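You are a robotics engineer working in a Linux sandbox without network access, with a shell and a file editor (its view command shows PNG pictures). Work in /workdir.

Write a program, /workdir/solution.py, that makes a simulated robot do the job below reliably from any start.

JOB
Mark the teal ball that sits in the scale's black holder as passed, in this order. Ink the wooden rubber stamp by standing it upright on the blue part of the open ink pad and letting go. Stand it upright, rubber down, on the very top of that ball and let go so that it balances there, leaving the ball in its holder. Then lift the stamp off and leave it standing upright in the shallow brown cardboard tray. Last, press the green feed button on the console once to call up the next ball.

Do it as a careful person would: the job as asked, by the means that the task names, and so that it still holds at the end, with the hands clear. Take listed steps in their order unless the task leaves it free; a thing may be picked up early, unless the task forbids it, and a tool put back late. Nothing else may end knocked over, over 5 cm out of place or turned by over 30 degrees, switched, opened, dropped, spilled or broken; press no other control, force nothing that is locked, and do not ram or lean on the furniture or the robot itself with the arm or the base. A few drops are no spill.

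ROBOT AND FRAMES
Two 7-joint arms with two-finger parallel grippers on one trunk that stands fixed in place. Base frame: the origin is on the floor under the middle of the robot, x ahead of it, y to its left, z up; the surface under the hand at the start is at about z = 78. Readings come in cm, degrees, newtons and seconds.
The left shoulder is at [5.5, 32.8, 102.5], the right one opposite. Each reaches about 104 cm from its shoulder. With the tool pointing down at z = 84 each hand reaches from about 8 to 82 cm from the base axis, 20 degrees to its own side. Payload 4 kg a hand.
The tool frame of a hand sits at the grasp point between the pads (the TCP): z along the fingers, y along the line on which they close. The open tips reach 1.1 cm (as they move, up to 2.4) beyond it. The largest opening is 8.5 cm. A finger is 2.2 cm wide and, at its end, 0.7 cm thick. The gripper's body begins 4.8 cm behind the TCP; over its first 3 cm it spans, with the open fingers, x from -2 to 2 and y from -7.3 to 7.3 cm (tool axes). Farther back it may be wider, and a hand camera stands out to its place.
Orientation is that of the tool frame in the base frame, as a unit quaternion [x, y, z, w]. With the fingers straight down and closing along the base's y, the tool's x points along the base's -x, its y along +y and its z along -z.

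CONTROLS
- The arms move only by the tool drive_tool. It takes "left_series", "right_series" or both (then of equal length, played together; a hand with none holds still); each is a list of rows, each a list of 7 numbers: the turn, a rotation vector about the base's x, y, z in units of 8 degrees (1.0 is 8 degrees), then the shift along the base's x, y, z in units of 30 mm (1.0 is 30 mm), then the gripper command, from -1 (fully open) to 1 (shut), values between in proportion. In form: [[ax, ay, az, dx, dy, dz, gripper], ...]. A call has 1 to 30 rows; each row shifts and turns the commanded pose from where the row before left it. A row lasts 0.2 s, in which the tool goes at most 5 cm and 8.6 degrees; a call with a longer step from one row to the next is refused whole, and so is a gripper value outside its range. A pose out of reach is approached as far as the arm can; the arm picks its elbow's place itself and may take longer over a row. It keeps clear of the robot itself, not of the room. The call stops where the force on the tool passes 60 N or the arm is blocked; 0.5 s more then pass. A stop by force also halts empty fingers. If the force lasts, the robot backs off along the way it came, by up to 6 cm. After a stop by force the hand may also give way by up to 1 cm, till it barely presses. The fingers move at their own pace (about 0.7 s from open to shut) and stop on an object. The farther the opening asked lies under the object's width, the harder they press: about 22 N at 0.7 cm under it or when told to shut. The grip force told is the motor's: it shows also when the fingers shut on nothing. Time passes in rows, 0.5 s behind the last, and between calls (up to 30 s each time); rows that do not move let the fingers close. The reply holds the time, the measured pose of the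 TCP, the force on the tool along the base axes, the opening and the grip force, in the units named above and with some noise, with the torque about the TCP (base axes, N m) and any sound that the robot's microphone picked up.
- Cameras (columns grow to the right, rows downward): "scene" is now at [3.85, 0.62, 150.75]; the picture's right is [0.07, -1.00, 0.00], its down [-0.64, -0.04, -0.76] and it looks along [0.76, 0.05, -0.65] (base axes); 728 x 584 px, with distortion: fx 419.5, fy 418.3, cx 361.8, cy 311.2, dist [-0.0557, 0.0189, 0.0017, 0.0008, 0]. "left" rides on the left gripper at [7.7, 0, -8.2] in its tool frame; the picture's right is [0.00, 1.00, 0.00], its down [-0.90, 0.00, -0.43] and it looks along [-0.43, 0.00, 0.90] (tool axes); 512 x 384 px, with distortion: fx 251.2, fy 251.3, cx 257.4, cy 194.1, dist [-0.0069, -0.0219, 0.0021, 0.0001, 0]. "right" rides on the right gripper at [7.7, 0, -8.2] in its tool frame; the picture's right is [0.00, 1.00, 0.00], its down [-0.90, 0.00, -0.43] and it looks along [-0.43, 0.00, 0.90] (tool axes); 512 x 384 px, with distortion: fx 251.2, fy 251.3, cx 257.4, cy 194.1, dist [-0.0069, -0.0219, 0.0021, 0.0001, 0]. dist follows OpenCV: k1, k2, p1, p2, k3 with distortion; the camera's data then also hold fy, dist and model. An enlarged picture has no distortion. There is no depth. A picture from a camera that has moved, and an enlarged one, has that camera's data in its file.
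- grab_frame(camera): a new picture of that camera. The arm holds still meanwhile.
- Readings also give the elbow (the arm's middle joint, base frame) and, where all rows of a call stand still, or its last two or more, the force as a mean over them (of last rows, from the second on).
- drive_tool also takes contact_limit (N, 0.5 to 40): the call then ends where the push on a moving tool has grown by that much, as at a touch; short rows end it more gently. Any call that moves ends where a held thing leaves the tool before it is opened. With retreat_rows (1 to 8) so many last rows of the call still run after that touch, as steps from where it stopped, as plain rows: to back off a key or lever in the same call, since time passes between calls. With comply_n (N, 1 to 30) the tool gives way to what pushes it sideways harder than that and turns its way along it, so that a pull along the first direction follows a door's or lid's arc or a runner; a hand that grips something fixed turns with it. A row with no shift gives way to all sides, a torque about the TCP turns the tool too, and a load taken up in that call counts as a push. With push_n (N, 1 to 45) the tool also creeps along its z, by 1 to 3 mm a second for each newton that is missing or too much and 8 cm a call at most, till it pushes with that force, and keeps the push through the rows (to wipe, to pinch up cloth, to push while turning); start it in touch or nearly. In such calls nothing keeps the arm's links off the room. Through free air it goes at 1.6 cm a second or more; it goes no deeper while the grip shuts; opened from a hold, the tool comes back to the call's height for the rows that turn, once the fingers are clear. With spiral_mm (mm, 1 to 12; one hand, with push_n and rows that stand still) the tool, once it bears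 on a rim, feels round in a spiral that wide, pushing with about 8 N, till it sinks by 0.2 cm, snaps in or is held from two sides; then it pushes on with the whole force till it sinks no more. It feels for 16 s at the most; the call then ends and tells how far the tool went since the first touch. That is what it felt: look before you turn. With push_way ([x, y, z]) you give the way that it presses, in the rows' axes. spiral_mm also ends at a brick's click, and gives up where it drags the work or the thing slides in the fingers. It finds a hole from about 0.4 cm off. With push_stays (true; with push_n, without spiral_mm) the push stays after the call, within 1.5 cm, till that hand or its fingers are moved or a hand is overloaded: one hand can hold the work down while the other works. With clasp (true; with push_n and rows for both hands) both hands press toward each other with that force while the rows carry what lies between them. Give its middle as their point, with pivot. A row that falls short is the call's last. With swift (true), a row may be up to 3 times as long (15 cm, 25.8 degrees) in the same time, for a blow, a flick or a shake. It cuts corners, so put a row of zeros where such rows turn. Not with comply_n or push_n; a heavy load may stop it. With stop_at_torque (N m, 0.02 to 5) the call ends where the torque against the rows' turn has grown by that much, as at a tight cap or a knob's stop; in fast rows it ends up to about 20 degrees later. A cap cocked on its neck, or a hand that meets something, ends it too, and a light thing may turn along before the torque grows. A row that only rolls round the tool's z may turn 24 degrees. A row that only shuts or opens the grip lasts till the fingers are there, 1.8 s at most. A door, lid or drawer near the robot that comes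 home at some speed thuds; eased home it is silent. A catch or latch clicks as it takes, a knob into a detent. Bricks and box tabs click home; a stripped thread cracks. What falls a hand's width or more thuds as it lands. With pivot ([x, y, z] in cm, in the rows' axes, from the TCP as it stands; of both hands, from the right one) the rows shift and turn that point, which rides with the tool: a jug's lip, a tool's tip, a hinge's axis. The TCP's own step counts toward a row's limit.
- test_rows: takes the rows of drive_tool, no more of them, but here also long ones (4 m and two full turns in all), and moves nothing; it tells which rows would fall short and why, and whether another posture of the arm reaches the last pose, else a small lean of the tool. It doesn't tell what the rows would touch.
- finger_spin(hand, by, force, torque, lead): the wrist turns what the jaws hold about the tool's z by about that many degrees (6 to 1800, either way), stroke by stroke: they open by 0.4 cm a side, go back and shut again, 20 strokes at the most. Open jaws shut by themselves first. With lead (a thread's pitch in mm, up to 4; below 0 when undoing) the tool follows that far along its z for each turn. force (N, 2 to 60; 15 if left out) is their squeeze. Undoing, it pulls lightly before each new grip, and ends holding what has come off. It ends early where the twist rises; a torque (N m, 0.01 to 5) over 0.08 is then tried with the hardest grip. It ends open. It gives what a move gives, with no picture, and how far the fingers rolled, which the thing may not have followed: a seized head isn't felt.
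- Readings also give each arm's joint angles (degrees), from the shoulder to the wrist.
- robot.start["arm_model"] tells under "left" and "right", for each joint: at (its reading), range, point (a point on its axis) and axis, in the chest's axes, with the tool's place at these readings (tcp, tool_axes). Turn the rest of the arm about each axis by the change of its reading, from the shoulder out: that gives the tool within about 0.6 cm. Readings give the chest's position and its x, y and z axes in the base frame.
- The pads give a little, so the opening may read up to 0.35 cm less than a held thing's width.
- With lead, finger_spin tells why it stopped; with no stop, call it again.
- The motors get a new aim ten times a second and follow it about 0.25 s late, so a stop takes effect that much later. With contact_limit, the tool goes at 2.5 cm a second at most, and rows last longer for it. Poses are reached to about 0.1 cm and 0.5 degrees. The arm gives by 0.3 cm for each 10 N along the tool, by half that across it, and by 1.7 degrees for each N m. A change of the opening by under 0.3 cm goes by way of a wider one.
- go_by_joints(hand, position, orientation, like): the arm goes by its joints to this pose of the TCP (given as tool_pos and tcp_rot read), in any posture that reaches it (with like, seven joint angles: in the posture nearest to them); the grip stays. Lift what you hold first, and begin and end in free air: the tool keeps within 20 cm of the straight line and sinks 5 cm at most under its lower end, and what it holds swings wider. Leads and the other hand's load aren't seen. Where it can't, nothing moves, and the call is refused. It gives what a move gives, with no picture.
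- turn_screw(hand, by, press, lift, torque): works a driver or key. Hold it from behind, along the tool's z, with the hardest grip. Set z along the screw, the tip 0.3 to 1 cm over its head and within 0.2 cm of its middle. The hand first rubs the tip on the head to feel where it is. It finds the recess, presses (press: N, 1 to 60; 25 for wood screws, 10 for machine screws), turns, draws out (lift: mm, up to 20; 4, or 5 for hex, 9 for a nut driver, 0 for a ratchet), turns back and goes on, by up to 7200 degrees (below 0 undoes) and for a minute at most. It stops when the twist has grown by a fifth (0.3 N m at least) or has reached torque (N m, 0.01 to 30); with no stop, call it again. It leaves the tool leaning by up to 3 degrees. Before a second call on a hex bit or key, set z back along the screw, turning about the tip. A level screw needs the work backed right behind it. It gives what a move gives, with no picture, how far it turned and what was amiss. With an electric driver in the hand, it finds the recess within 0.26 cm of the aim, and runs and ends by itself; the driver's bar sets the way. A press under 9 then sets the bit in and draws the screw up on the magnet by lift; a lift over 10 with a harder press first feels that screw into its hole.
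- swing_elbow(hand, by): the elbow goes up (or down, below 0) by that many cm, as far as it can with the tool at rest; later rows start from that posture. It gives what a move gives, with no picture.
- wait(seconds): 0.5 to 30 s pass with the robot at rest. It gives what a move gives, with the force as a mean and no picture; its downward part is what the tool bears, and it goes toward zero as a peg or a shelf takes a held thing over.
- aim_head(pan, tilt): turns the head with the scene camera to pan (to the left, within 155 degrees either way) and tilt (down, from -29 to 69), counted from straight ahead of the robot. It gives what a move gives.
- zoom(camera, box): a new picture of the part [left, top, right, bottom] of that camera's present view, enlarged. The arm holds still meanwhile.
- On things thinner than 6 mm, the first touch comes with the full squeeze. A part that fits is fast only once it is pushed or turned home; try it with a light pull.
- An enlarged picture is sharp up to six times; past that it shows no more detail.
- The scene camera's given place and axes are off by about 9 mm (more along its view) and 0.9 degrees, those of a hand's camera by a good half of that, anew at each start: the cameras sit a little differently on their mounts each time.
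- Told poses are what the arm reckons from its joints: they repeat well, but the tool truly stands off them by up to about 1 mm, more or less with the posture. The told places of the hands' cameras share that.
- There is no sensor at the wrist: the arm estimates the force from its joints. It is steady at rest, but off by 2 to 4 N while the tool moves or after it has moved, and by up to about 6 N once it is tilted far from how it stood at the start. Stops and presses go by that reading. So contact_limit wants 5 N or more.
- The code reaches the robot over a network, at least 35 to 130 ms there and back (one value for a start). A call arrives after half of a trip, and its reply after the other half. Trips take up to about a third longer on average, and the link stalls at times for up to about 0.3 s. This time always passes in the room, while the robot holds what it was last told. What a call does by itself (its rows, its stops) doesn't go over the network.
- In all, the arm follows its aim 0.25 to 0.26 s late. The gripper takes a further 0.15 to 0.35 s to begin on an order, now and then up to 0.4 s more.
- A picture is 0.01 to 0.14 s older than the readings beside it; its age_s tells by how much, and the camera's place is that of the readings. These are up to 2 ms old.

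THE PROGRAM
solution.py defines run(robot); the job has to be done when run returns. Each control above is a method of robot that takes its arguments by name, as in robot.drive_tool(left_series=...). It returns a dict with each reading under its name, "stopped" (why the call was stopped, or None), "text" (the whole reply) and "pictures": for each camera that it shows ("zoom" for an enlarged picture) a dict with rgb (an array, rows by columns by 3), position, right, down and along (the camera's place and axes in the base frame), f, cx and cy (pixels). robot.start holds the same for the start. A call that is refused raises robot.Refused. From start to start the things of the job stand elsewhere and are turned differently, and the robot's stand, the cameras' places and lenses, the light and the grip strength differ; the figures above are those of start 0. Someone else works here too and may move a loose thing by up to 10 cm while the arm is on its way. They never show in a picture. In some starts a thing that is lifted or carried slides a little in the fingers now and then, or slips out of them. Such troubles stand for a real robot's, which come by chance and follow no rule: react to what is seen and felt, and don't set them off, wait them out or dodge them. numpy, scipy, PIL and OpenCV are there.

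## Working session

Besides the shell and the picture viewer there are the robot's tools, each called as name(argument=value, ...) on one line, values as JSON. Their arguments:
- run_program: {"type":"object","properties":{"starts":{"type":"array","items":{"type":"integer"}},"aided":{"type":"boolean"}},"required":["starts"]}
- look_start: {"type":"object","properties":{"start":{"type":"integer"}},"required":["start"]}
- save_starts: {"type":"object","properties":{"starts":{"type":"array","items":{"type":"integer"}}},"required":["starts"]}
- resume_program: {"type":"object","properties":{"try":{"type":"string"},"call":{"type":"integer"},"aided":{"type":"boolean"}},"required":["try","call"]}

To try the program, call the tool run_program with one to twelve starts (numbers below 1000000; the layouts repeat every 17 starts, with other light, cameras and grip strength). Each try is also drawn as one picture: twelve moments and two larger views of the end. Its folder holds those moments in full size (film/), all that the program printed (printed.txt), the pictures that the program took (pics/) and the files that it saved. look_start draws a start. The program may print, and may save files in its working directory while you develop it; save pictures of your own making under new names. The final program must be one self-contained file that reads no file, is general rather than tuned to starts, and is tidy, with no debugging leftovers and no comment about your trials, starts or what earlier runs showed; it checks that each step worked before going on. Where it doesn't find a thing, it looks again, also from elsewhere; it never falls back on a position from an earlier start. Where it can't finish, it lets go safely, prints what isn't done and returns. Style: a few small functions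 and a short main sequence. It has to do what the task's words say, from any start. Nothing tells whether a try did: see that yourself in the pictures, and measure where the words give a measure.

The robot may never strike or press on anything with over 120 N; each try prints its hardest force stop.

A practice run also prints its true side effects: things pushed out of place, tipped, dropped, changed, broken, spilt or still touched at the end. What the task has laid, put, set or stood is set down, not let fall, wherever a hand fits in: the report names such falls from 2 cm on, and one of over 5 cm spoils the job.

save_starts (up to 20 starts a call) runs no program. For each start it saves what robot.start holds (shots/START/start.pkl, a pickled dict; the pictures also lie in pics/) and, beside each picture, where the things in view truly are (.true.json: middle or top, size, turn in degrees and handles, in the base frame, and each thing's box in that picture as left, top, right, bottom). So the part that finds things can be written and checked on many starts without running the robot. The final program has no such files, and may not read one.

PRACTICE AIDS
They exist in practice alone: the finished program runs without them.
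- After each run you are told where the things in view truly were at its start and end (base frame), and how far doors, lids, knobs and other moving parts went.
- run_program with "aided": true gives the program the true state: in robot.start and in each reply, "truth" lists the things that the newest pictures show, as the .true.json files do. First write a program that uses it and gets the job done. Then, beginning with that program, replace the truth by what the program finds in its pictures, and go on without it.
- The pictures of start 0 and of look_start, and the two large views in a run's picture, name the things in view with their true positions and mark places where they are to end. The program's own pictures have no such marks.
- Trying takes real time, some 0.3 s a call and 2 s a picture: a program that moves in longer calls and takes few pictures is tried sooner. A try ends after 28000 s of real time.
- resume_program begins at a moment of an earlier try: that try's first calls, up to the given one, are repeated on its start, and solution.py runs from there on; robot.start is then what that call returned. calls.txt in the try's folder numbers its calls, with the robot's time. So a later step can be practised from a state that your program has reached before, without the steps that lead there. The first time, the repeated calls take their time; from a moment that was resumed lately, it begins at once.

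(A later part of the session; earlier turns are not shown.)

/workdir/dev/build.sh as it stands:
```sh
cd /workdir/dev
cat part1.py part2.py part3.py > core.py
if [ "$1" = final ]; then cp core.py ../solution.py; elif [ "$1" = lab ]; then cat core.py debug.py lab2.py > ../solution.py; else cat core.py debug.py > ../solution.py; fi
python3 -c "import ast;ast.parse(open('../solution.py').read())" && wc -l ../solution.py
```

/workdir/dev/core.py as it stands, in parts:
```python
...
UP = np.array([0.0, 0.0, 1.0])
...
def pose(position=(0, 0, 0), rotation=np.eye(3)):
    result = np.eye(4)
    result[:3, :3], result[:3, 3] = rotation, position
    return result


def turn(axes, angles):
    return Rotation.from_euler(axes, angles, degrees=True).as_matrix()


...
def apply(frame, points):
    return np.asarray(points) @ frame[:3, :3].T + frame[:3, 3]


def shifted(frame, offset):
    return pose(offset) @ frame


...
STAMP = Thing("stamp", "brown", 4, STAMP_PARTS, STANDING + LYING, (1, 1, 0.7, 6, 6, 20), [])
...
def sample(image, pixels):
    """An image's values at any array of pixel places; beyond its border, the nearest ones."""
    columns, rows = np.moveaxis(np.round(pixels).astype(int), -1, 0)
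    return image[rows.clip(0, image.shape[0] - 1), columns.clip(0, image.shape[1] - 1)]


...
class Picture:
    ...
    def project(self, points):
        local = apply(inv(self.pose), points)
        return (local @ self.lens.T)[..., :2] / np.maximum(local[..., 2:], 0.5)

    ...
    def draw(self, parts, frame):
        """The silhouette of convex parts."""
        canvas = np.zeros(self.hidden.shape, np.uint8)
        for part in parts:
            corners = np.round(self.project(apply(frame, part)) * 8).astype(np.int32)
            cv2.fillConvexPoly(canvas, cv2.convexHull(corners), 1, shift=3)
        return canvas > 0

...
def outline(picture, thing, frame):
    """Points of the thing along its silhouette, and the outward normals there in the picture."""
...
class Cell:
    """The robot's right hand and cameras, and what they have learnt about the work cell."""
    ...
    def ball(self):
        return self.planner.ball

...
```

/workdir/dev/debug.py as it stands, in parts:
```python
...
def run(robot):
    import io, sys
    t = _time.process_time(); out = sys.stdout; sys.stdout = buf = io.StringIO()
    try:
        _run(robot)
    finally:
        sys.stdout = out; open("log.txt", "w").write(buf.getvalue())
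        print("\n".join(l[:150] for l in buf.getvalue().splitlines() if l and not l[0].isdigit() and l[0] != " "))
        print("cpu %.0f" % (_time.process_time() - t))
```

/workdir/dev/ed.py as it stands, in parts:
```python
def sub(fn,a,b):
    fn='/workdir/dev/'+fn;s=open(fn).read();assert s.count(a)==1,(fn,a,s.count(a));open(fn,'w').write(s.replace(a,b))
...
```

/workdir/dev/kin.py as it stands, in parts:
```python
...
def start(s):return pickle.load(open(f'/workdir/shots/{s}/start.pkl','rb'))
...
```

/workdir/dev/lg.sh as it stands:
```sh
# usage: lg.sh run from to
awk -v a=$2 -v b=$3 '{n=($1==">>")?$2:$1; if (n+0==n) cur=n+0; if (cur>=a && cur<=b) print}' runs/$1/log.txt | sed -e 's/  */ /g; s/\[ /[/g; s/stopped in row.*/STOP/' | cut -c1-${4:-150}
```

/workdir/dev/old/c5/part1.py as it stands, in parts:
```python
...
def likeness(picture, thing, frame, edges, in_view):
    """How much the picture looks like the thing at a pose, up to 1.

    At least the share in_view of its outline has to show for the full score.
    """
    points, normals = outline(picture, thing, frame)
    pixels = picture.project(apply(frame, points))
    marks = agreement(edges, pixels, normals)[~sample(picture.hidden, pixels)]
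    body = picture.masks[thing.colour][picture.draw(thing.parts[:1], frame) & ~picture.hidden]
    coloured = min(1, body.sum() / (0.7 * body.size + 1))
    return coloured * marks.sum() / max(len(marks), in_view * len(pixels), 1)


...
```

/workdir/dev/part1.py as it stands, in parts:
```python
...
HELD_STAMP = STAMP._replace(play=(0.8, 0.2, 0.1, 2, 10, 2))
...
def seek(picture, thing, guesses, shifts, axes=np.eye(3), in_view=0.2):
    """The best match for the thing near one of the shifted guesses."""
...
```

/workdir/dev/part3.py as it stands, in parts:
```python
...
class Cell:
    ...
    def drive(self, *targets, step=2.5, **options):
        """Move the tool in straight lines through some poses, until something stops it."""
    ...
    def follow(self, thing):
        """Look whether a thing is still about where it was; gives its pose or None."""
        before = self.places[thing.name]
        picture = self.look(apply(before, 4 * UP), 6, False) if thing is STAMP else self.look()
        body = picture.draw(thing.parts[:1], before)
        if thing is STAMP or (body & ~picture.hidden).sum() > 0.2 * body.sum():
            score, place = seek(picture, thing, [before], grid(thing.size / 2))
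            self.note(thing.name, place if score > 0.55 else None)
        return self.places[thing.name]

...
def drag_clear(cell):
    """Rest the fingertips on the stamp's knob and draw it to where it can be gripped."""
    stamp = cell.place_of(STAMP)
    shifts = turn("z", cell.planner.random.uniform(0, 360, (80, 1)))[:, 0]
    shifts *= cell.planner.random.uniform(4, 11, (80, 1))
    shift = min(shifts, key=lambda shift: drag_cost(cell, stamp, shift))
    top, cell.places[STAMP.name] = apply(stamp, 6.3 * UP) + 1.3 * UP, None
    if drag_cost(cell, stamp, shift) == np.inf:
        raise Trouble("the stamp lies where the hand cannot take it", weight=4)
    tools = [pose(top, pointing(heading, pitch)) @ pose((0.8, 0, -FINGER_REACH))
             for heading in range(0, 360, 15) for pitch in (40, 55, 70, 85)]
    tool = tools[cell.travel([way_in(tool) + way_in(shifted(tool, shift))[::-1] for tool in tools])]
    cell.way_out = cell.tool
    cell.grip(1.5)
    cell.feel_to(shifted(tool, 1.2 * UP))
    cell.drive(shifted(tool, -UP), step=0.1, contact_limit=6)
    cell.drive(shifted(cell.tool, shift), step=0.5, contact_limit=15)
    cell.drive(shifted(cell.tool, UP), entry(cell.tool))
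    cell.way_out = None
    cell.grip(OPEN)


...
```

```bash
cd /workdir/dev; mkdir -p old/c7; cp part*.py old/c7/; cat ed.py; python3 - <<'E'
from ed import *
sub('part3.py','''        body = picture.draw(thing.parts[:1], before)
        if thing is STAMP or (body & ~picture.hidden).sum() > 0.2 * body.sum():
''','''        rim = picture.project(apply(before, outline(picture, thing, before)[0]))
        if thing is STAMP or sample(picture.hidden, rim).mean() < 0.75:
''')
sub('part3.py','''    cell.drive(shifted(cell.tool, shift), step=0.5, contact_limit=15)
''','''    pressing = shifted(cell.tool, -0.25 * UP)
    cell.drive(pressing, shifted(pressing, shift), step=0.5, contact_limit=20)
''')
E
sh build.sh; awk 'length>100{print FILENAME": "FNR": "$0}' part*.py; python3 -m pyflakes core.py 2>&1 | head; python3 - <<'E'
import re,ast,collections
src=open('core.py').read()
names=[n.name for n in ast.walk(ast.parse(src)) if isinstance(n,(ast.FunctionDef,ast.ClassDef))]
names+=[t.id for n in ast.parse(src).body if isinstance(n,ast.Assign) for tt in n.targets for t in ast.walk(tt) if isinstance(t,ast.Name)]
for n in ast.parse(src).body:
    if isinstance(n,(ast.Import,ast.ImportFrom)): names+=[a.asname or a.name for a in n.names]
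for n in names:
    c=len(re.findall(r'\b'+n+r'\b',src))
    if c<2: print('unused',n)
print(sorted(((n.end_lineno-n.lineno+1,n.name) for n in ast.walk(ast.parse(src)) if isinstance(n,ast.FunctionDef)),reverse=True)[:15], len([n for n in ast.walk(ast.parse(src)) if isinstance(n,ast.FunctionDef)]))
E
```

```text
def sub(fn,a,b):
    fn='/workdir/dev/'+fn;s=open(fn).read();assert s.count(a)==1,(fn,a,s.count(a));open(fn,'w').write(s.replace(a,b))
def between(fn,a,b,new):
    fn='/workdir/dev/'+fn;s=open(fn).read();assert s.count(a)==1,(a,s.count(a));i=s.index(a);j=s.index(b,i+1) if b else len(s);open(fn,'w').write(s[:i]+new+s[j:])
1220 ../solution.py
part1.py: 355:     return min(1, body.sum() / (0.7 * body.size + 1)) * marks @ weights / max(weights.sum(), in_view)
part3.py: 207:         slid, swung = (seek(picture, HELD_STAMP, poses, slides, axes) for poses in ([stamp], swings))
python3.13: No module named pyflakes
[(47, 'measure_ball'), (29, 'fit'), (27, 'route'), (21, 'press_feed'), (21, 'drag_clear'), (20, 'postures'), (20, 'outline'), (18, 'detect'), (17, 'stand_on'), (17, 'run'), (17, 'pick_up'), (16, 'sight_ball'), (16, 'set_down'), (16, 'seek'), (15, 'get_ready')] 106
```

```bash
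cd /workdir/dev; python3 - <<'E'
from ed import *
sub('part1.py','''    return min(1, body.sum() / (0.7 * body.size + 1)) * marks @ weights / max(weights.sum(), in_view)
''','''    coloured = min(1, body.sum() / (0.7 * body.size + 1))
    return coloured * marks @ weights / max(weights.sum(), in_view)
''')
sub('part3.py','''        slid, swung = (seek(picture, HELD_STAMP, poses, slides, axes) for poses in ([stamp], swings))
''','''        slid = seek(picture, HELD_STAMP, [stamp], slides, axes)
        swung = seek(picture, HELD_STAMP, swings, slides, axes)
''')
E
sh build.sh; sed -n 44,52p ../runs/017_start30/calls.txt | cut -c1-120
```

```text
1222 ../solution.py
44 70.8 s drive_tool
45 72.4 s wait
46 74.0 s drive_tool
47 74.1 s grab_frame
48 78.8 s go_by_joints
49 81.0 s go_by_joints
50 81.1 s zoom
51 88.9 s go_by_joints
52 91.5 s go_by_joints
```

resume_program(try="017_start30", call=47, aided=true)

```text
start 30: the program crashed; ended at 75 s after 2 calls; force stops 0; side effects: stamp tipped; stamp was dropped, not set down; rubber stamp was let fall 4 cm into its place; picture: runs/018_start30/film.png
truly, at the start (base frame, cm): rubber stamp middle [47.7, -22.9, 81.7], turned -100.0 degrees; ink pad top [51.2, 5.3, 79.4], turned 127.0 degrees; soccer ball middle [79.8, -21.9, 113.0], turned -90.0 degrees; box lid top [53.3, 33.9, 78.4], turned -3.0 degrees; feed button middle [75.8, 13.5, 83.9], slid to -0.0 (shut 0.0, open 0.4); scale ball holder middle [79.9, -21.9, 100.5], slid to 0.06 (shut -0.1, open 0.4); box lid middle [53.3, 33.9, 80.0], turned -3.0 degrees; ink pad middle [48.3, 3.1, 78.8], turned 127.0 degrees
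truly, at the end (base frame, cm): rubber stamp middle [64.2, 18.4, 79.5], turned -84.0 degrees; ink pad top [51.2, 5.3, 79.4], turned 127.0 degrees; soccer ball middle [79.8, -21.9, 113.0], turned -90.0 degrees; box lid top [53.0, 33.8, 78.4], turned -4.0 degrees; feed button middle [75.8, 13.5, 83.9], slid to -0.0 (shut 0.0, open 0.4); main switch middle [76.6, 20.5, 84.5], turned to 90.0 degrees (shut 0.0, open 90.0); reset button middle [75.8, 8.8, 83.9], slid to -0.0 (shut 0.0, open 0.4); box lid middle [53.0, 33.8, 80.0], turned -4.0 degrees; tare button middle [75.8, 4.1, 83.9], slid to -0.0 (shut 0.0, open 0.4); ink pad middle [48.3, 3.1, 78.8], turned 127.0 degrees; air valve lever middle [79.1, 32.0, 84.0], turned to 90.0 degrees (shut 0.0, open 90.0); calibrate button middle [75.8, -0.6, 83.9], slid to -0.0 (shut 0.0, open 0.4); emergency stop middle [82.9, -4.5, 85.9], slid to 0.0 (shut 0.0, open 0.8); test weight middle [87.1, 40.5, 80.9], turned -90.0 degrees; pressure gauge middle [71.1, 51.9, 79.1], turned -90.0 degrees; bleed button middle [71.1, 56.6, 80.4], slid to -0.0 (shut 0.0, open 0.4)
truly, parts that move: feed button slides from 0 (shut) to 4 (open) mm: -0 at the start, -0 to -0 on the way, -0 at the end; scale ball holder slides from -1 (shut) to 4 (open) mm: 0.6 at the start, 0.6 to 0.6 on the way, 0.6 at the end; calibrate button slides from 0 (shut) to 4 (open) mm: -0 at the start, -0 to -0 on the way, -0 at the end; emergency stop slides from 0 (shut) to 8 (open) mm: 0 at the start, 0 to 0 on the way, 0 at the end; tare button slides from 0 (shut) to 4 (open) mm: -0 at the start, -0 to -0 on the way, -0 at the end; reset button slides from 0 (shut) to 4 (open) mm: -0 at the start, -0 to -0 on the way, -0 at the end; main switch turns from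 0 (shut) to 90 (open) degrees: 90 at the start, 90 to 90 on the way, 90 at the end; air valve lever turns from 0 (shut) to 90 (open) degrees: 90 at the start, 90 to 90 on the way, 90 at the end

cpu 0
Traceback (most recent call last):
  File "solution.py", line 1218, in run
    _run(robot)
    ~~~~^^^^^^^
  File "solution.py", line 1132, in run
    steps[done](cell)
    ~~~~~~~~~~~^^^^^^
  File "solution.py", line 1209, in g
    print("  >>", _S["n"], f.__name__); return f(cell, *a, **k)
                                               ~^^^^^^^^^^^^^^^
  File "solution.py", line 1060, in get_ready
    cell.planner.ball = detect_ball(cell.look_from_head())
                                    ~~~~~~~~~~~~~~~~~~~^^
  File "solution.py", line 807, in look_from_head
    return Picture(reply["pictures"]["scene"], self.casts["scene"])
                                               ~~~~~~~~~~^^^^^^^^^
KeyError: 'scene'
```

```bash
cd /workdir/dev; python3 - <<'E'
from ed import *
sub('debug.py','''    import io, sys
''','''    import io, sys
    for cam in ("scene", "right"):
        if cam not in robot.start.setdefault("pictures", {}): robot.start["pictures"][cam] = robot.grab_frame(camera=cam)["pictures"][cam]
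''')
E
sh build.sh
```

```text
1224 ../solution.py
```

resume_program(try="017_start30", call=47, aided=true)

```text
start 30: the program ran to its end; ended at 280 s after 117 calls; force stops 0; side effects: none; picture: runs/019_start30/film.png
truly, at the start (base frame, cm): rubber stamp middle [47.7, -22.9, 81.7], turned -100.0 degrees; ink pad top [51.2, 5.3, 79.4], turned 127.0 degrees; soccer ball middle [79.8, -21.9, 113.0], turned -90.0 degrees; box lid top [53.3, 33.9, 78.4], turned -3.0 degrees; feed button middle [75.8, 13.5, 83.9], slid to -0.0 (shut 0.0, open 0.4); scale ball holder middle [79.9, -21.9, 100.5], slid to 0.06 (shut -0.1, open 0.4); box lid middle [53.3, 33.9, 80.0], turned -3.0 degrees; ink pad middle [48.3, 3.1, 78.8], turned 127.0 degrees
truly, at the end (base frame, cm): rubber stamp middle [53.0, 33.8, 82.1], turned 176.0 degrees; ink pad top [51.2, 5.2, 79.4], turned 127.0 degrees; soccer ball middle [79.8, -21.9, 113.0], turned -90.0 degrees; box lid top [53.0, 33.8, 78.4], turned -4.0 degrees; feed button middle [75.8, 13.5, 83.9], slid to -0.0 (shut 0.0, open 0.4); reset button middle [75.8, 8.8, 83.9], slid to -0.0 (shut 0.0, open 0.4); tare button middle [75.8, 4.1, 83.9], slid to -0.0 (shut 0.0, open 0.4); main switch middle [76.6, 20.5, 84.5], turned to 90.0 degrees (shut 0.0, open 90.0); calibrate button middle [75.8, -0.6, 83.9], slid to -0.0 (shut 0.0, open 0.4); emergency stop middle [82.9, -4.5, 85.9], slid to 0.0 (shut 0.0, open 0.8); air valve lever middle [79.1, 32.0, 84.0], turned to 90.0 degrees (shut 0.0, open 90.0); ink pad middle [48.3, 3.1, 78.8], turned 127.0 degrees; ball stand middle [100.0, 17.0, 79.4], turned -90.0 degrees; scale ball holder middle [79.9, -21.9, 100.5], slid to 0.06 (shut -0.1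, open 0.4); box lid middle [53.0, 33.8, 80.0], turned -4.0 degrees; test weight middle [87.1, 40.5, 80.9], turned -90.0 degrees
truly, parts that move: feed button slides from 0 (shut) to 4 (open) mm: -0 at the start, -0 to 4 on the way, -0 at the end; scale ball holder slides from -1 (shut) to 4 (open) mm: 0.6 at the start, 0.6 to 0.7 on the way, 0.6 at the end; main switch turns from 0 (shut) to 90 (open) degrees: 90 at the start, 90 to 90 on the way, 90 at the end; reset button slides from 0 (shut) to 4 (open) mm: -0 at the start, -0 to -0 on the way, -0 at the end; tare button slides from 0 (shut) to 4 (open) mm: -0 at the start, -0 to -0 on the way, -0 at the end; air valve lever turns from 0 (shut) to 90 (open) degrees: 90 at the start, 90 to 90 on the way, 90 at the end; calibrate button slides from 0 (shut) to 4 (open) mm: -0 at the start, -0 to -0 on the way, -0 at the end; emergency stop slides from 0 (shut) to 8 (open) mm: 0 at the start, 0 to 0 on the way, 0 at the end

cpu 21
```

```bash
cd /workdir; sh dev/lg.sh 019_start30 25 66 170 | grep -v "swing\|go_by"
```

```text
 26 detect ink pad 0.95 at [51.26 5.2 79.3 ] d tilt 0.1 err [0.06 -0.1 ] yaw 127/127.0 cpu 0.7
 >> 26 pick_up
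 27 detect stamp 0.80 at [68.44 18.99 78.17] d tilt 89.0 err [0.56 0.24 -1.26] yaw -84/-84.0 tilt 89 cpu 2.7
 27 detect stamp 0.85 at [67.22 18.07 82.41] d tilt 122.7 err [-0.1 -0.28 0.91] yaw -36/-84.0 tilt 89 cpu 0.8
 29 detect stamp 0.90 at [68.01 18.79 78.45] d tilt 89.4 err [0.13 -0.01 -1.02] yaw -84/-84.0 tilt 89 cpu 0.7
 29 no grip
 >> 29 drag_clear
31 drive 125.0 [59.69 17.61 93.24] [37 57 -33 46 -138 -69 131] gap 11.5@3 F [0.3, -0.8, -1.7] w 1.53 
32 drive 129.2 [61.23 18.04 84.42] [36 63 -32 49 -134 -61 128] gap 2.6@3 F [0.8, 0.2, -1.1] w 1.53 15 
33 drive 134.1 [61.48 18.1 83.22] [36 64 -32 48 -133 -60 128] gap 1.5@3 F [0.1, -0.7, -0.1] w 1.55 6 STOP
34 drive 138.7 [60.46 9.12 82.9 ] [26 56 -33 71 -130 -50 122] gap 5.1@0 F [-0.7, 0.1, -1.6] w 1.53 20 
35 drive 140.3 [58.8 8.62 92.72] [25 48 -36 68 -136 -59 128] gap 9.0@8 F [-1.0, -1.2, -3.6] w 1.53 
36 drive 141.9 [58.73 8.66 92.76] [25 48 -36 68 -136 -59 127] gap 9.0@8 F [-1.1, -0.8, -3.0] w 5.45 
 37 detect stamp 0.92 at [67.69 14.52 78.7 ] d tilt 90.3 err [-0.08 0.02 -0.82] yaw -59/-58.0 tilt 89 cpu 1.9
 39 detect stamp 0.94 at [67.93 14.41 78.29] d tilt 89.3 err [0.18 -0.12 -1.16] yaw -59/-58.0 tilt 89 cpu 1.1
 39 grip heading 31 pitch 36 x_z 0.81 in stamp [-0.01 0.94 7.64] 4.8 cpu 3.3
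 42 track stamp 0.92 at [67.94 14.66 78.77] d [0.41 0.28 -0.67] tilt 88.9 err [0.18 0.13 -0.65] yaw -59/-58.0 tilt 89 cpu 0.1
43 drive 156.6 [59.46 9.59 84.03] [23 52 -30 108 -33 -41 40] gap 5.6@0 F [-2.2, 0.1, -0.8] w 5.45 15 
 44 track stamp 0.92 at [67.87 14.59 78.95] d [0.3 0.17 -0.47] tilt 89.1 err [0.11 0.05 -0.49] yaw -58/-58.0 tilt 89 cpu 0.1
45 drive 159.0 [61.07 10.47 80.56] [23 58 -28 104 -31 -42 40] gap 2.2@0 F [-1.8, 0.0, -1.5] w 4.84 15 
46 drive 160.9 [61.05 10.43 80.53] [23 58 -28 104 -31 -42 39] gap 2.2@0 F [-1.6, 0.0, -1.7] w 2.95 
47 drive 162.0 [61.02 10.4 85.09] [23 52 -28 105 -36 -37 43] gap 6.6@0 F [-1.6, 1.0, -3.2] w 2.95 
 48 held stamp 0.96 at [67.81 14.54 83.62] d [0.27 0.14 -0.34] tilt 88.4 err [0.06 -0. -0.27] yaw -58/-58.0 tilt 89 cpu 0.1
 >> 48 carry
 52 track ink pad 0.96 at [51.16 5.2 79.32] d [-0.1 0. 0.01] tilt 0.1 err [-0.04 -0.1 ] yaw 127/127.0 cpu 0.1
 >> 52 set_down
 53 held stamp 0.90 at [51.37 5.2 83.9 ] d [0.12 -0. 0.08] tilt 0.6 err [0.4 0.22 -0. ] yaw 114/114.0 tilt 0 cpu 0.1
54 drive 175.3 [49.73 4.53 87.84] [30 34 -24 111 85 25 82] gap 8.6@2 F [-0.1, 0.1, -2.7] w 2.95 10 
55 drive 178.2 [49.85 4.6 87.29] [31 35 -23 111 87 24 80] gap 8.0@2 F [0.4, 0.6, -1.2] w 2.95 5 STOP
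56 drive 179.6 [49.85 4.61 87.28] [31 35 -23 111 87 24 80] gap 8.0@2 F [0.7, 1.0, -1.8] w 5.36 
57 drive 181.2 [47.06 3.27 96.81] [22 23 -35 110 61 32 105] gap 14.8@8 F [0.9, 0.6, -2.2] w 5.36 
58 wait 183.3 [47.07 3.27 96.8 ] [22 23 -35 110 61 32 106] gap 14.8@8 F [0.9, 0.5, -1.9] w 5.36 
 59 track stamp 0.95 at [51.13 5.23 79.1 ] d [-0.06 -0.01 -0.3 ] tilt 0.2 err [0.42 0.22 -0.3 ] yaw 115/116.0 tilt 0 cpu 0.1
 60 track ink pad 0.94 at [51.1 5.24 79.29] d [-0.06 0.03 -0.02] tilt 0.1 err [-0.1 -0.06] yaw 127/127.0 cpu 0.1
 >> 60 free_hand
 >> 60 mark_ball
 >> 60 pick_up
 60 grip heading -19 pitch 27 x_z 0.89 in stamp [0. 0. 5.7] 5.4 cpu 1.2
 65 track stamp 0.92 at [51.2 4.64 78.46] d [0.23 -0.52 -0.85] tilt 1.0 err [0.55 -0.31 -0.94] yaw 115/116.0 tilt 0 cpu 0.1
66 drive 199.4 [49.08 5.53 88.37] [54 55 -26 94 -93 -85 34] gap 8.5@2 F [-1.1, 2.2, -3.1] w 5.36 15 
```

```bash
cd /workdir; cat dev/lab1.py | head -40; ls runs | cut -d_ -f1 | uniq -c | tr '\n' ' '; grep -l "TEST" runs/*/printed.txt | xargs grep -h TEST | cut -c1-22 | sort | uniq -c | sort -rn | head
```

```text
# ---- LAB: grip security
def _offset(cell):
    cell.look(cell.tool[:3, 3], 6)
    t = _S["truth"]["rubber stamp"]
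    return np.array(t["centre"]) - cell.tool[:3, 3], t["tilt"], t["yaw"]
_grips = grips_on
def grips_on(stamp):
    if tilt(stamp) < 45 and _S.get("force"):
        h, p = _S["force"]
        return [(stamp @ pose(h * UP, pointing(heading, p)), OPEN) for heading in range(0, 360, 15)]
    return _grips(stamp)
def lab(cell):
    cell.place_of(TRAY); cell.place_of(PAD)
    moves = 0
    while moves < 70:
        try:
            _S["force"] = LAB_GRIP
            spots = cell.planner.free_spots()
            lying = tilt(cell.place_of(STAMP)) > 45
            pick_up(cell, spots)
            if lying:
                free_hand(cell); continue
            spot = spots[cell.travel([way_in(s @ inv(cell.held)) for s in spots])]
            home = shifted(spot @ inv(cell.held), 4.5 * UP)
            cell.drive(home); ref = _offset(cell)
            while moves < 70:
                moves += 1
                cell.drive(shifted(home, (0, 10 * (-1) ** moves, 0)))
                now = _offset(cell)
                if norm(now[0] - ref[0]) > 0.25 or abs(now[1] - ref[1]) > 3:
                    print("move", moves, "slide", now[0] - ref[0], "tilt", ref[1], now[1], "yaw", ref[2], now[2], "w", cell.reading["right_width"])
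                    cell.check_hold(); break
            free_hand(cell)
        except Trouble as t:
            print("move", moves, t); moves += 1
            if "seen" in str(t): return
            with suppress(Trouble): free_hand(cell)
def _run(robot):
      1 002       1 003       1 004       1 005       1 006       1 007       5 008       3 009       1 010       4 011       4 012       4 013       6 014      10 015       8 016       6 017       1 018       1 019       8 TEST release at [-11. 
      6 TEST release at [-10. 
      5 TEST release at [-19. 
      4 TEST release at [-23. 
      3 TEST release at [-18. 
      3 TEST release at [-15. 
      3 TEST release at [-12. 
      2 TEST release at [-30. 
      2 TEST release at [-26. 
      1 TEST release at [-9. 1
```

```bash
cd /workdir/dev; cat > lab3.py <<'E'


# ---- MOVED-THING TEST (dev build only): the test falsifies the belief right after a thing was found
_M = {"done": {}, "rng": None}
_find = Cell.find
def _lfind(self, name, detector, radius):
    place = _find(self, name, detector, radius)
    if _M["rng"] is None: _M["rng"] = np.random.default_rng(int(abs(self.ball.sum()) * 1e6) % 2**31)
    r = _M["rng"]
    if name == "feed button" or _M["done"].get(name, 0) >= 1: return place
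    _M["done"][name] = _M["done"].get(name, 0) + 1
    for _ in range(200):
        d = turn("z", r.uniform(0, 360))[0] * r.uniform(2, 10); a = r.uniform(-35, 35) * (r.random() < 0.6)
        new = shifted(place @ pose(rotation=turn("z", a)), d)
        rel = new[:3, 3] - self.ball
        if rel[0] < -35 or rel[0] > (-21 if name == "tray" else -14) or rel[1] < -7: continue
        if all(norm((new - p)[:2, 3]) > (19 if "tray" in (n, name) else 10) for n, p in self.places.items() if n != name and p is not None): break
    print("TEST", name, "believed off by", d.round(1), round(a))
    self.places[name] = new
    return new
Cell.find = _lfind
E
cat core.py debug.py lab3.py > ../solution.py
```

```text
(no output)
```

run_program(starts=[19,21,24,25,28,31], aided=true)

```text
start 19: the program ran to its end; ended at 259 s after 160 calls; force stops 0; side effects: none; picture: runs/020_start19/film.png
truly, at the start (base frame, cm): rubber stamp middle [36.8, -11.0, 81.7], turned 110.0 degrees; ink pad top [42.7, 4.9, 79.4], turned 68.0 degrees; soccer ball middle [69.8, -21.9, 113.0], turned -90.0 degrees; box lid top [46.4, 30.8, 78.4], turned 90.0 degrees; feed button middle [65.8, 13.5, 83.9], slid to -0.0 (shut 0.0, open 0.4); scale ball holder middle [69.9, -21.9, 100.5], slid to 0.06 (shut -0.1, open 0.4); box lid middle [46.4, 30.8, 80.0], turned 90.0 degrees; calibrate button middle [65.8, -0.6, 83.9], slid to -0.0 (shut 0.0, open 0.4); emergency stop middle [72.9, -4.5, 85.9], slid to 0.0 (shut 0.0, open 0.8); main switch middle [66.6, 20.5, 84.5], turned to 90.0 degrees (shut 0.0, open 90.0); air valve lever middle [69.1, 32.0, 84.0], turned to 90.0 degrees (shut 0.0, open 90.0); tare button middle [65.8, 4.1, 83.9], slid to -0.0 (shut 0.0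, open 0.4); ink pad middle [39.3, 6.2, 78.8], turned 68.0 degrees
truly, at the end (base frame, cm): rubber stamp middle [45.8, 30.3, 82.1], turned -47.0 degrees; ink pad top [43.2, 5.1, 79.4], turned 68.0 degrees; soccer ball middle [69.8, -21.9, 113.0], turned -90.0 degrees; box lid top [46.4, 30.8, 78.4], turned 90.0 degrees; feed button middle [65.8, 13.5, 83.9], slid to -0.0 (shut 0.0, open 0.4); reset button middle [65.8, 8.8, 83.9], slid to -0.0 (shut 0.0, open 0.4); tare button middle [65.8, 4.1, 83.9], slid to -0.0 (shut 0.0, open 0.4); main switch middle [66.6, 20.5, 84.5], turned to 90.0 degrees (shut 0.0, open 90.0); calibrate button middle [65.8, -0.6, 83.9], slid to -0.0 (shut 0.0, open 0.4); emergency stop middle [72.9, -4.5, 85.9], slid to 0.0 (shut 0.0, open 0.8); air valve lever middle [69.1, 32.0, 84.0], turned to 90.0 degrees (shut 0.0, open 90.0); ink pad middle [39.8, 6.5, 78.8], turned 68.0 degrees; box lid middle [46.4, 30.8, 80.0], turned 90.0 degrees; ball stand middle [90.0, 17.0, 79.4], turned -90.0 degrees; test weight middle [81.0, 36.3, 80.9], turned -90.0 degrees; scale ball holder middle [69.9, -21.9, 100.5], slid to 0.06 (shut -0.1, open 0.4)
truly, parts that move: feed button slides from 0 (shut) to 4 (open) mm: -0 at the start, -0 to 4 on the way, -0 at the end; scale ball holder slides from -1 (shut) to 4 (open) mm: 0.6 at the start, 0.6 to 0.6 on the way, 0.6 at the end; calibrate button slides from 0 (shut) to 4 (open) mm: -0 at the start, -0 to -0 on the way, -0 at the end; emergency stop slides from 0 (shut) to 8 (open) mm: 0 at the start, 0 to 0 on the way, 0 at the end; main switch turns from 0 (shut) to 90 (open) degrees: 90 at the start, 90 to 90 on the way, 90 at the end; air valve lever turns from 0 (shut) to 90 (open) degrees: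 90 at the start, 90 to 90 on the way, 90 at the end; tare button slides from 0 (shut) to 4 (open) mm: -0 at the start, -0 to -0 on the way, -0 at the end; reset button slides from 0 (shut) to 4 (open) mm: -0 at the start, -0 to -0 on the way, -0 at the end
TEST tray believed off by [-1.1  2.2  0. ] 5
TEST ink pad believed off by [-4.9  7.1  0. ] -8
TEST stamp believed off by [ 6.  -4.8  0. ] 18
stow_stamp: the stamp slipped out of the fingers
stow_stamp: the hand was stopped on its way
cpu 33

start 21: the program ran to its end; ended at 219 s after 144 calls; force stops 0; side effects: none; picture: runs/020_start21/film.png
truly, at the start (base frame, cm): rubber stamp middle [40.0, -19.0, 81.7], turned -9.0 degrees; ink pad top [59.7, -1.3, 79.4], turned 22.0 degrees; soccer ball middle [74.8, -21.9, 113.0], turned -90.0 degrees; box lid top [46.1, 29.0, 78.4], turned -90.0 degrees; feed button middle [70.8, 13.5, 83.9], slid to -0.0 (shut 0.0, open 0.4); scale ball holder middle [74.9, -21.9, 100.5], slid to 0.06 (shut -0.1, open 0.4); box lid middle [46.1, 29.0, 80.0], turned -90.0 degrees; ink pad middle [58.3, 2.1, 78.8], turned 22.0 degrees; calibrate button middle [70.8, -0.6, 83.9], slid to -0.0 (shut 0.0, open 0.4); emergency stop middle [77.9, -4.5, 85.9], slid to 0.0 (shut 0.0, open 0.8)
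truly, at the end (base frame, cm): rubber stamp middle [45.9, 28.9, 82.1], turned 61.0 degrees; ink pad top [59.7, -1.2, 79.4], turned 22.0 degrees; soccer ball middle [74.8, -21.9, 113.0], turned -90.0 degrees; box lid top [46.0, 28.9, 78.4], turned -90.0 degrees; feed button middle [70.8, 13.5, 83.9], slid to -0.0 (shut 0.0, open 0.4); reset button middle [70.8, 8.8, 83.9], slid to -0.0 (shut 0.0, open 0.4); main switch middle [71.6, 20.5, 84.5], turned to 90.0 degrees (shut 0.0, open 90.0); tare button middle [70.8, 4.1, 83.9], slid to -0.0 (shut 0.0, open 0.4); calibrate button middle [70.8, -0.6, 83.9], slid to -0.0 (shut 0.0, open 0.4); emergency stop middle [77.9, -4.5, 85.9], slid to 0.0 (shut 0.0, open 0.8); ink pad middle [58.3, 2.1, 78.8], turned 22.0 degrees; air valve lever middle [74.1, 32.0, 84.0], turned to 90.0 degrees (shut 0.0, open 90.0); ball stand middle [95.0, 17.0, 79.4], turned -90.0 degrees; box lid middle [46.0, 28.9, 80.0], turned -90.0 degrees; test weight middle [80.1, 40.5, 80.9], turned -90.0 degrees; scale ball holder middle [74.9, -21.9, 100.5], slid to 0.06 (shut -0.1, open 0.4)
truly, parts that move: feed button slides from 0 (shut) to 4 (open) mm: -0 at the start, -0 to 4 on the way, -0 at the end; scale ball holder slides from -1 (shut) to 4 (open) mm: 0.6 at the start, 0.6 to 0.7 on the way, 0.6 at the end; calibrate button slides from 0 (shut) to 4 (open) mm: -0 at the start, -0 to -0 on the way, -0 at the end; emergency stop slides from 0 (shut) to 8 (open) mm: 0 at the start, 0 to 0 on the way, 0 at the end; tare button slides from 0 (shut) to 4 (open) mm: -0 at the start, -0 to -0 on the way, -0 at the end; reset button slides from 0 (shut) to 4 (open) mm: -0 at the start, -0 to -0 on the way, -0 at the end; main switch turns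 from 0 (shut) to 90 (open) degrees: 90 at the start, 90 to 90 on the way, 90 at the end; air valve lever turns from 0 (shut) to 90 (open) degrees: 90 at the start, 90 to 90 on the way, 90 at the end
TEST tray believed off by [-0.2  3.5  0. ] 0
TEST ink pad believed off by [ 0.4 -2.8  0. ] 11
TEST stamp believed off by [2.2 7.1 0. ] 25
mark_ball: the arm cannot get there
ink_stamp: the stamp slipped out of the fingers
cpu 21

start 24: the program ran to its end; ended at 205 s after 128 calls; force stops 0; side effects: none; picture: runs/020_start24/film.png
truly, at the start (base frame, cm): rubber stamp middle [34.7, -9.3, 81.7], turned 125.0 degrees; ink pad top [44.7, 1.3, 79.4], turned -84.0 degrees; soccer ball middle [69.8, -16.9, 113.0], turned -90.0 degrees; box lid top [43.5, 32.9, 78.4], turned 106.0 degrees; feed button middle [65.8, 18.5, 83.9], slid to -0.0 (shut 0.0, open 0.4); scale ball holder middle [69.9, -16.9, 100.5], slid to 0.06 (shut -0.1, open 0.4); box lid middle [43.5, 32.9, 80.0], turned 106.0 degrees; main switch middle [66.6, 25.5, 84.5], turned to 90.0 degrees (shut 0.0, open 90.0); ink pad middle [48.3, 1.7, 78.8], turned -84.0 degrees; air valve lever middle [69.1, 37.0, 84.0], turned to 90.0 degrees (shut 0.0, open 90.0); emergency stop middle [72.9, 0.5, 85.9], slid to 0.0 (shut 0.0, open 0.8); calibrate button middle [65.8, 4.4, 83.9], slid to -0.0 (shut 0.0, open 0.4); index card middle [43.0, -48.0, 78.1], turned -87.0 degrees
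truly, at the end (base frame, cm): rubber stamp middle [43.0, 33.0, 82.1], turned 163.0 degrees; ink pad top [44.7, 1.3, 79.4], turned -84.0 degrees; soccer ball middle [69.8, -16.9, 113.0], turned -90.0 degrees; box lid top [43.5, 32.8, 78.4], turned 106.0 degrees; feed button middle [65.8, 18.5, 83.9], slid to -0.0 (shut 0.0, open 0.4); reset button middle [65.8, 13.8, 83.9], slid to -0.0 (shut 0.0, open 0.4); main switch middle [66.6, 25.5, 84.5], turned to 90.0 degrees (shut 0.0, open 90.0); tare button middle [65.8, 9.1, 83.9], slid to -0.0 (shut 0.0, open 0.4); calibrate button middle [65.8, 4.4, 83.9], slid to -0.0 (shut 0.0, open 0.4); emergency stop middle [72.9, 0.5, 85.9], slid to 0.0 (shut 0.0, open 0.8); air valve lever middle [69.1, 37.0, 84.0], turned to 90.0 degrees (shut 0.0, open 90.0); ink pad middle [48.3, 1.6, 78.8], turned -84.0 degrees; box lid middle [43.5, 32.8, 80.0], turned 106.0 degrees; ball stand middle [90.0, 22.0, 79.4], turned -90.0 degrees; scale ball holder middle [69.9, -16.9, 100.5], slid to 0.06 (shut -0.1, open 0.4); test weight middle [76.3, 45.5, 80.9], turned -90.0 degrees
truly, parts that move: feed button slides from 0 (shut) to 4 (open) mm: -0 at the start, -0 to 4 on the way, -0 at the end; scale ball holder slides from -1 (shut) to 4 (open) mm: 0.6 at the start, 0.6 to 0.7 on the way, 0.6 at the end; main switch turns from 0 (shut) to 90 (open) degrees: 90 at the start, 90 to 90 on the way, 90 at the end; air valve lever turns from 0 (shut) to 90 (open) degrees: 90 at the start, 90 to 90 on the way, 90 at the end; emergency stop slides from 0 (shut) to 8 (open) mm: 0 at the start, 0 to 0 on the way, 0 at the end; calibrate button slides from 0 (shut) to 4 (open) mm: -0 at the start, -0 to -0 on the way, -0 at the end; tare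 button slides from 0 (shut) to 4 (open) mm: -0 at the start, -0 to -0 on the way, -0 at the end; reset button slides from 0 (shut) to 4 (open) mm: -0 at the start, -0 to -0 on the way, -0 at the end
TEST tray believed off by [0.8 4.8 0. ] 0
TEST ink pad believed off by [-3.6  1.5  0. ] 29
TEST stamp believed off by [ 1.7 -6.5  0. ] -8
cpu 21

start 25: the program ran to its end; ended at 226 s after 137 calls; force stops 0; side effects: none; picture: runs/020_start25/film.png
truly, at the start (base frame, cm): rubber stamp middle [42.6, -19.2, 81.7], turned 70.0 degrees; ink pad top [48.8, -2.0, 79.4], turned -160.0 degrees; soccer ball middle [74.8, -16.9, 113.0], turned -90.0 degrees; box lid top [52.0, 20.8, 78.4], turned -90.0 degrees; feed button middle [70.8, 18.5, 83.9], slid to -0.0 (shut 0.0, open 0.4); index card middle [48.0, -48.0, 78.1], turned -87.0 degrees; index card middle [48.0, -65.0, 78.1], turned -92.0 degrees; box lid middle [52.0, 20.8, 80.0], turned -90.0 degrees; lid middle [71.0, -80.0, 99.0], turned -90.0 degrees; scale ball holder middle [74.9, -16.9, 100.5], slid to 0.06 (shut -0.1, open 0.4)
truly, at the end (base frame, cm): rubber stamp middle [51.7, 21.0, 82.1], turned -62.0 degrees; ink pad top [48.8, -2.0, 79.4], turned -159.0 degrees; soccer ball middle [74.8, -16.9, 113.0], turned -90.0 degrees; box lid top [52.0, 20.7, 78.4], turned -90.0 degrees; feed button middle [70.8, 18.5, 83.9], slid to -0.0 (shut 0.0, open 0.4); reset button middle [70.8, 13.8, 83.9], slid to -0.0 (shut 0.0, open 0.4); main switch middle [71.6, 25.5, 84.5], turned to 90.0 degrees (shut 0.0, open 90.0); tare button middle [70.8, 9.1, 83.9], slid to -0.0 (shut 0.0, open 0.4); calibrate button middle [70.8, 4.4, 83.9], slid to -0.0 (shut 0.0, open 0.4);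 box lid middle [52.0, 20.7, 80.0], turned -90.0 degrees; emergency stop middle [77.9, 0.5, 85.9], slid to 0.0 (shut 0.0, open 0.8); air valve lever middle [74.1, 37.0, 84.0], turned to 90.0 degrees (shut 0.0, open 90.0); test weight middle [86.0, 32.3, 80.9], turned -90.0 degrees; ink pad middle [50.1, -5.3, 78.8], turned -159.0 degrees; pressure gauge middle [69.8, 43.7, 79.1], turned -92.0 degrees; ball stand middle [95.0, 22.0, 79.4], turned -90.0 degrees
truly, parts that move: feed button slides from 0 (shut) to 4 (open) mm: -0 at the start, -0 to 4 on the way, -0 at the end; scale ball holder slides from -1 (shut) to 4 (open) mm: 0.6 at the start, 0.6 to 0.7 on the way, 0.6 at the end; calibrate button slides from 0 (shut) to 4 (open) mm: -0 at the start, -0 to -0 on the way, -0 at the end; emergency stop slides from 0 (shut) to 8 (open) mm: 0 at the start, 0 to 0 on the way, 0 at the end; tare button slides from 0 (shut) to 4 (open) mm: -0 at the start, -0 to -0 on the way, -0 at the end; reset button slides from 0 (shut) to 4 (open) mm: -0 at the start, -0 to -0 on the way, -0 at the end; main switch turns from 0 (shut) to 90 (open) degrees: 90 at the start, 90 to 90 on the way, 90 at the end; air valve lever turns from 0 (shut) to 90 (open) degrees: 90 at the start, 90 to 90 on the way, 90 at the end
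TEST tray believed off by [-0.1  4.2  0. ] 0
TEST ink pad believed off by [ 1.7 -2.9  0. ] 17
TEST stamp believed off by [-1.5  2.3  0. ] 0
ink_stamp: the stamp slipped out of the fingers
cpu 21

start 28: the program ran to its end; ended at 238 s after 154 calls; force stops 0; side effects: none; picture: runs/020_start28/film.png
truly, at the start (base frame, cm): rubber stamp middle [51.9, -21.3, 81.7], turned 56.0 degrees; ink pad top [55.5, -5.7, 79.4], turned 67.0 degrees; soccer ball middle [79.8, -16.9, 113.0], turned -90.0 degrees; box lid top [52.2, 30.2, 78.4], turned 4.0 degrees; feed button middle [75.8, 18.5, 83.9], slid to -0.0 (shut 0.0, open 0.4); index card middle [53.0, -48.0, 78.1], turned -87.0 degrees; box lid middle [52.2, 30.2, 80.0], turned 4.0 degrees; index card middle [53.0, -65.0, 78.1], turned -92.0 degrees
truly, at the end (base frame, cm): rubber stamp middle [52.1, 30.3, 82.1], turned 154.0 degrees; ink pad top [55.4, -5.9, 79.4], turned 67.0 degrees; soccer ball middle [79.8, -16.9, 113.0], turned -90.0 degrees; box lid top [52.2, 30.2, 78.4], turned 4.0 degrees; feed button middle [75.8, 18.5, 83.9], slid to -0.0 (shut 0.0, open 0.4); reset button middle [75.8, 13.8, 83.9], slid to -0.0 (shut 0.0, open 0.4); tare button middle [75.8, 9.1, 83.9], slid to -0.0 (shut 0.0, open 0.4); main switch middle [76.6, 25.5, 84.5], turned to 90.0 degrees (shut 0.0, open 90.0); calibrate button middle [75.8, 4.4, 83.9], slid to -0.0 (shut 0.0, open 0.4); emergency stop middle [82.9, 0.5, 85.9], slid to 0.0 (shut 0.0, open 0.8); air valve lever middle [79.1, 37.0, 84.0], turned to 90.0 degrees (shut 0.0, open 90.0); test weight middle [91.0, 33.0, 80.9], turned -90.0 degrees; box lid middle [52.2, 30.2, 80.0], turned 4.0 degrees; ball stand middle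 [100.0, 22.0, 79.4], turned -90.0 degrees; ink pad middle [52.1, -4.5, 78.8], turned 67.0 degrees; pressure gauge middle [75.0, 44.4, 79.1], turned -90.0 degrees
truly, parts that move: feed button slides from 0 (shut) to 4 (open) mm: -0 at the start, -0 to 4 on the way, -0 at the end; scale ball holder slides from -1 (shut) to 4 (open) mm: 0.6 at the start, 0.6 to 0.8 on the way, 0.6 at the end; calibrate button slides from 0 (shut) to 4 (open) mm: -0 at the start, -0 to -0 on the way, -0 at the end; emergency stop slides from 0 (shut) to 8 (open) mm: 0 at the start, 0 to 0 on the way, 0 at the end; tare button slides from 0 (shut) to 4 (open) mm: -0 at the start, -0 to -0 on the way, -0 at the end; reset button slides from 0 (shut) to 4 (open) mm: -0 at the start, -0 to -0 on the way, -0 at the end; main switch turns from 0 (shut) to 90 (open) degrees: 90 at the start, 90 to 90 on the way, 90 at the end; air valve lever turns from 0 (shut) to 90 (open) degrees: 90 at the start, 90 to 90 on the way, 90 at the end
TEST tray believed off by [ 2.7 -0.   0. ] -12
TEST ink pad believed off by [3.8 7.7 0. ] 0
TEST stamp believed off by [3.3 3.2 0. ] -3
ink_stamp: the stamp is not standing on the ink pad
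cpu 25

start 31: the program ran to its end; ended at 194 s after 122 calls; force stops 0; side effects: none; picture: runs/020_start31/film.png
truly, at the start (base frame, cm): rubber stamp middle [48.0, -11.9, 81.7], turned 126.0 degrees; ink pad top [58.9, 2.5, 79.4], turned -132.0 degrees; soccer ball middle [79.8, -16.9, 113.0], turned -90.0 degrees; box lid top [51.3, 34.0, 78.4], turned -90.0 degrees; feed button middle [75.8, 18.5, 83.9], slid to -0.0 (shut 0.0, open 0.4); index card middle [53.0, -48.0, 78.1], turned -87.0 degrees; box lid middle [51.3, 34.0, 80.0], turned -90.0 degrees; index card middle [53.0, -65.0, 78.1], turned -92.0 degrees
truly, at the end (base frame, cm): rubber stamp middle [51.0, 33.9, 82.1], turned -60.0 degrees; ink pad top [58.9, 2.5, 79.4], turned -132.0 degrees; soccer ball middle [79.8, -16.9, 113.0], turned -90.0 degrees; box lid top [51.3, 33.9, 78.4], turned -90.0 degrees; feed button middle [75.8, 18.5, 83.9], slid to -0.0 (shut 0.0, open 0.4); reset button middle [75.8, 13.8, 83.9], slid to -0.0 (shut 0.0, open 0.4); tare button middle [75.8, 9.1, 83.9], slid to -0.0 (shut 0.0, open 0.4); main switch middle [76.6, 25.5, 84.5], turned to 90.0 degrees (shut 0.0, open 90.0); calibrate button middle [75.8, 4.4, 83.9], slid to -0.0 (shut 0.0, open 0.4); emergency stop middle [82.9, 0.5, 85.9], slid to 0.0 (shut 0.0, open 0.8); air valve lever middle [79.1, 37.0, 84.0], turned to 90.0 degrees (shut 0.0, open 90.0); ink pad middle [61.5, 0.1, 78.8], turned -132.0 degrees; ball stand middle [100.0, 22.0, 79.4], turned -90.0 degrees; box lid middle [51.3, 33.9, 80.0], turned -90.0 degrees; test weight middle [85.3, 45.5, 80.9], turned -90.0 degrees; test weight middle [93.3, 45.5, 80.4], turned -90.0 degrees
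truly, parts that move: feed button slides from 0 (shut) to 4 (open) mm: -0 at the start, -0 to 4 on the way, -0 at the end; scale ball holder slides from -1 (shut) to 4 (open) mm: 0.6 at the start, 0.6 to 0.6 on the way, 0.6 at the end; calibrate button slides from 0 (shut) to 4 (open) mm: -0 at the start, -0 to -0 on the way, -0 at the end; emergency stop slides from 0 (shut) to 8 (open) mm: 0 at the start, 0 to 0 on the way, 0 at the end; tare button slides from 0 (shut) to 4 (open) mm: -0 at the start, -0 to -0 on the way, -0 at the end; reset button slides from 0 (shut) to 4 (open) mm: -0 at the start, -0 to -0 on the way, -0 at the end; main switch turns from 0 (shut) to 90 (open) degrees: 90 at the start, 90 to 90 on the way, 90 at the end; air valve lever turns from 0 (shut) to 90 (open) degrees: 90 at the start, 90 to 90 on the way, 90 at the end
TEST tray believed off by [3.9 0.1 0. ] 0
TEST ink pad believed off by [2.6 4.9 0. ] 0
TEST stamp believed off by [-0.1  8.   0. ] 24
cpu 22
```

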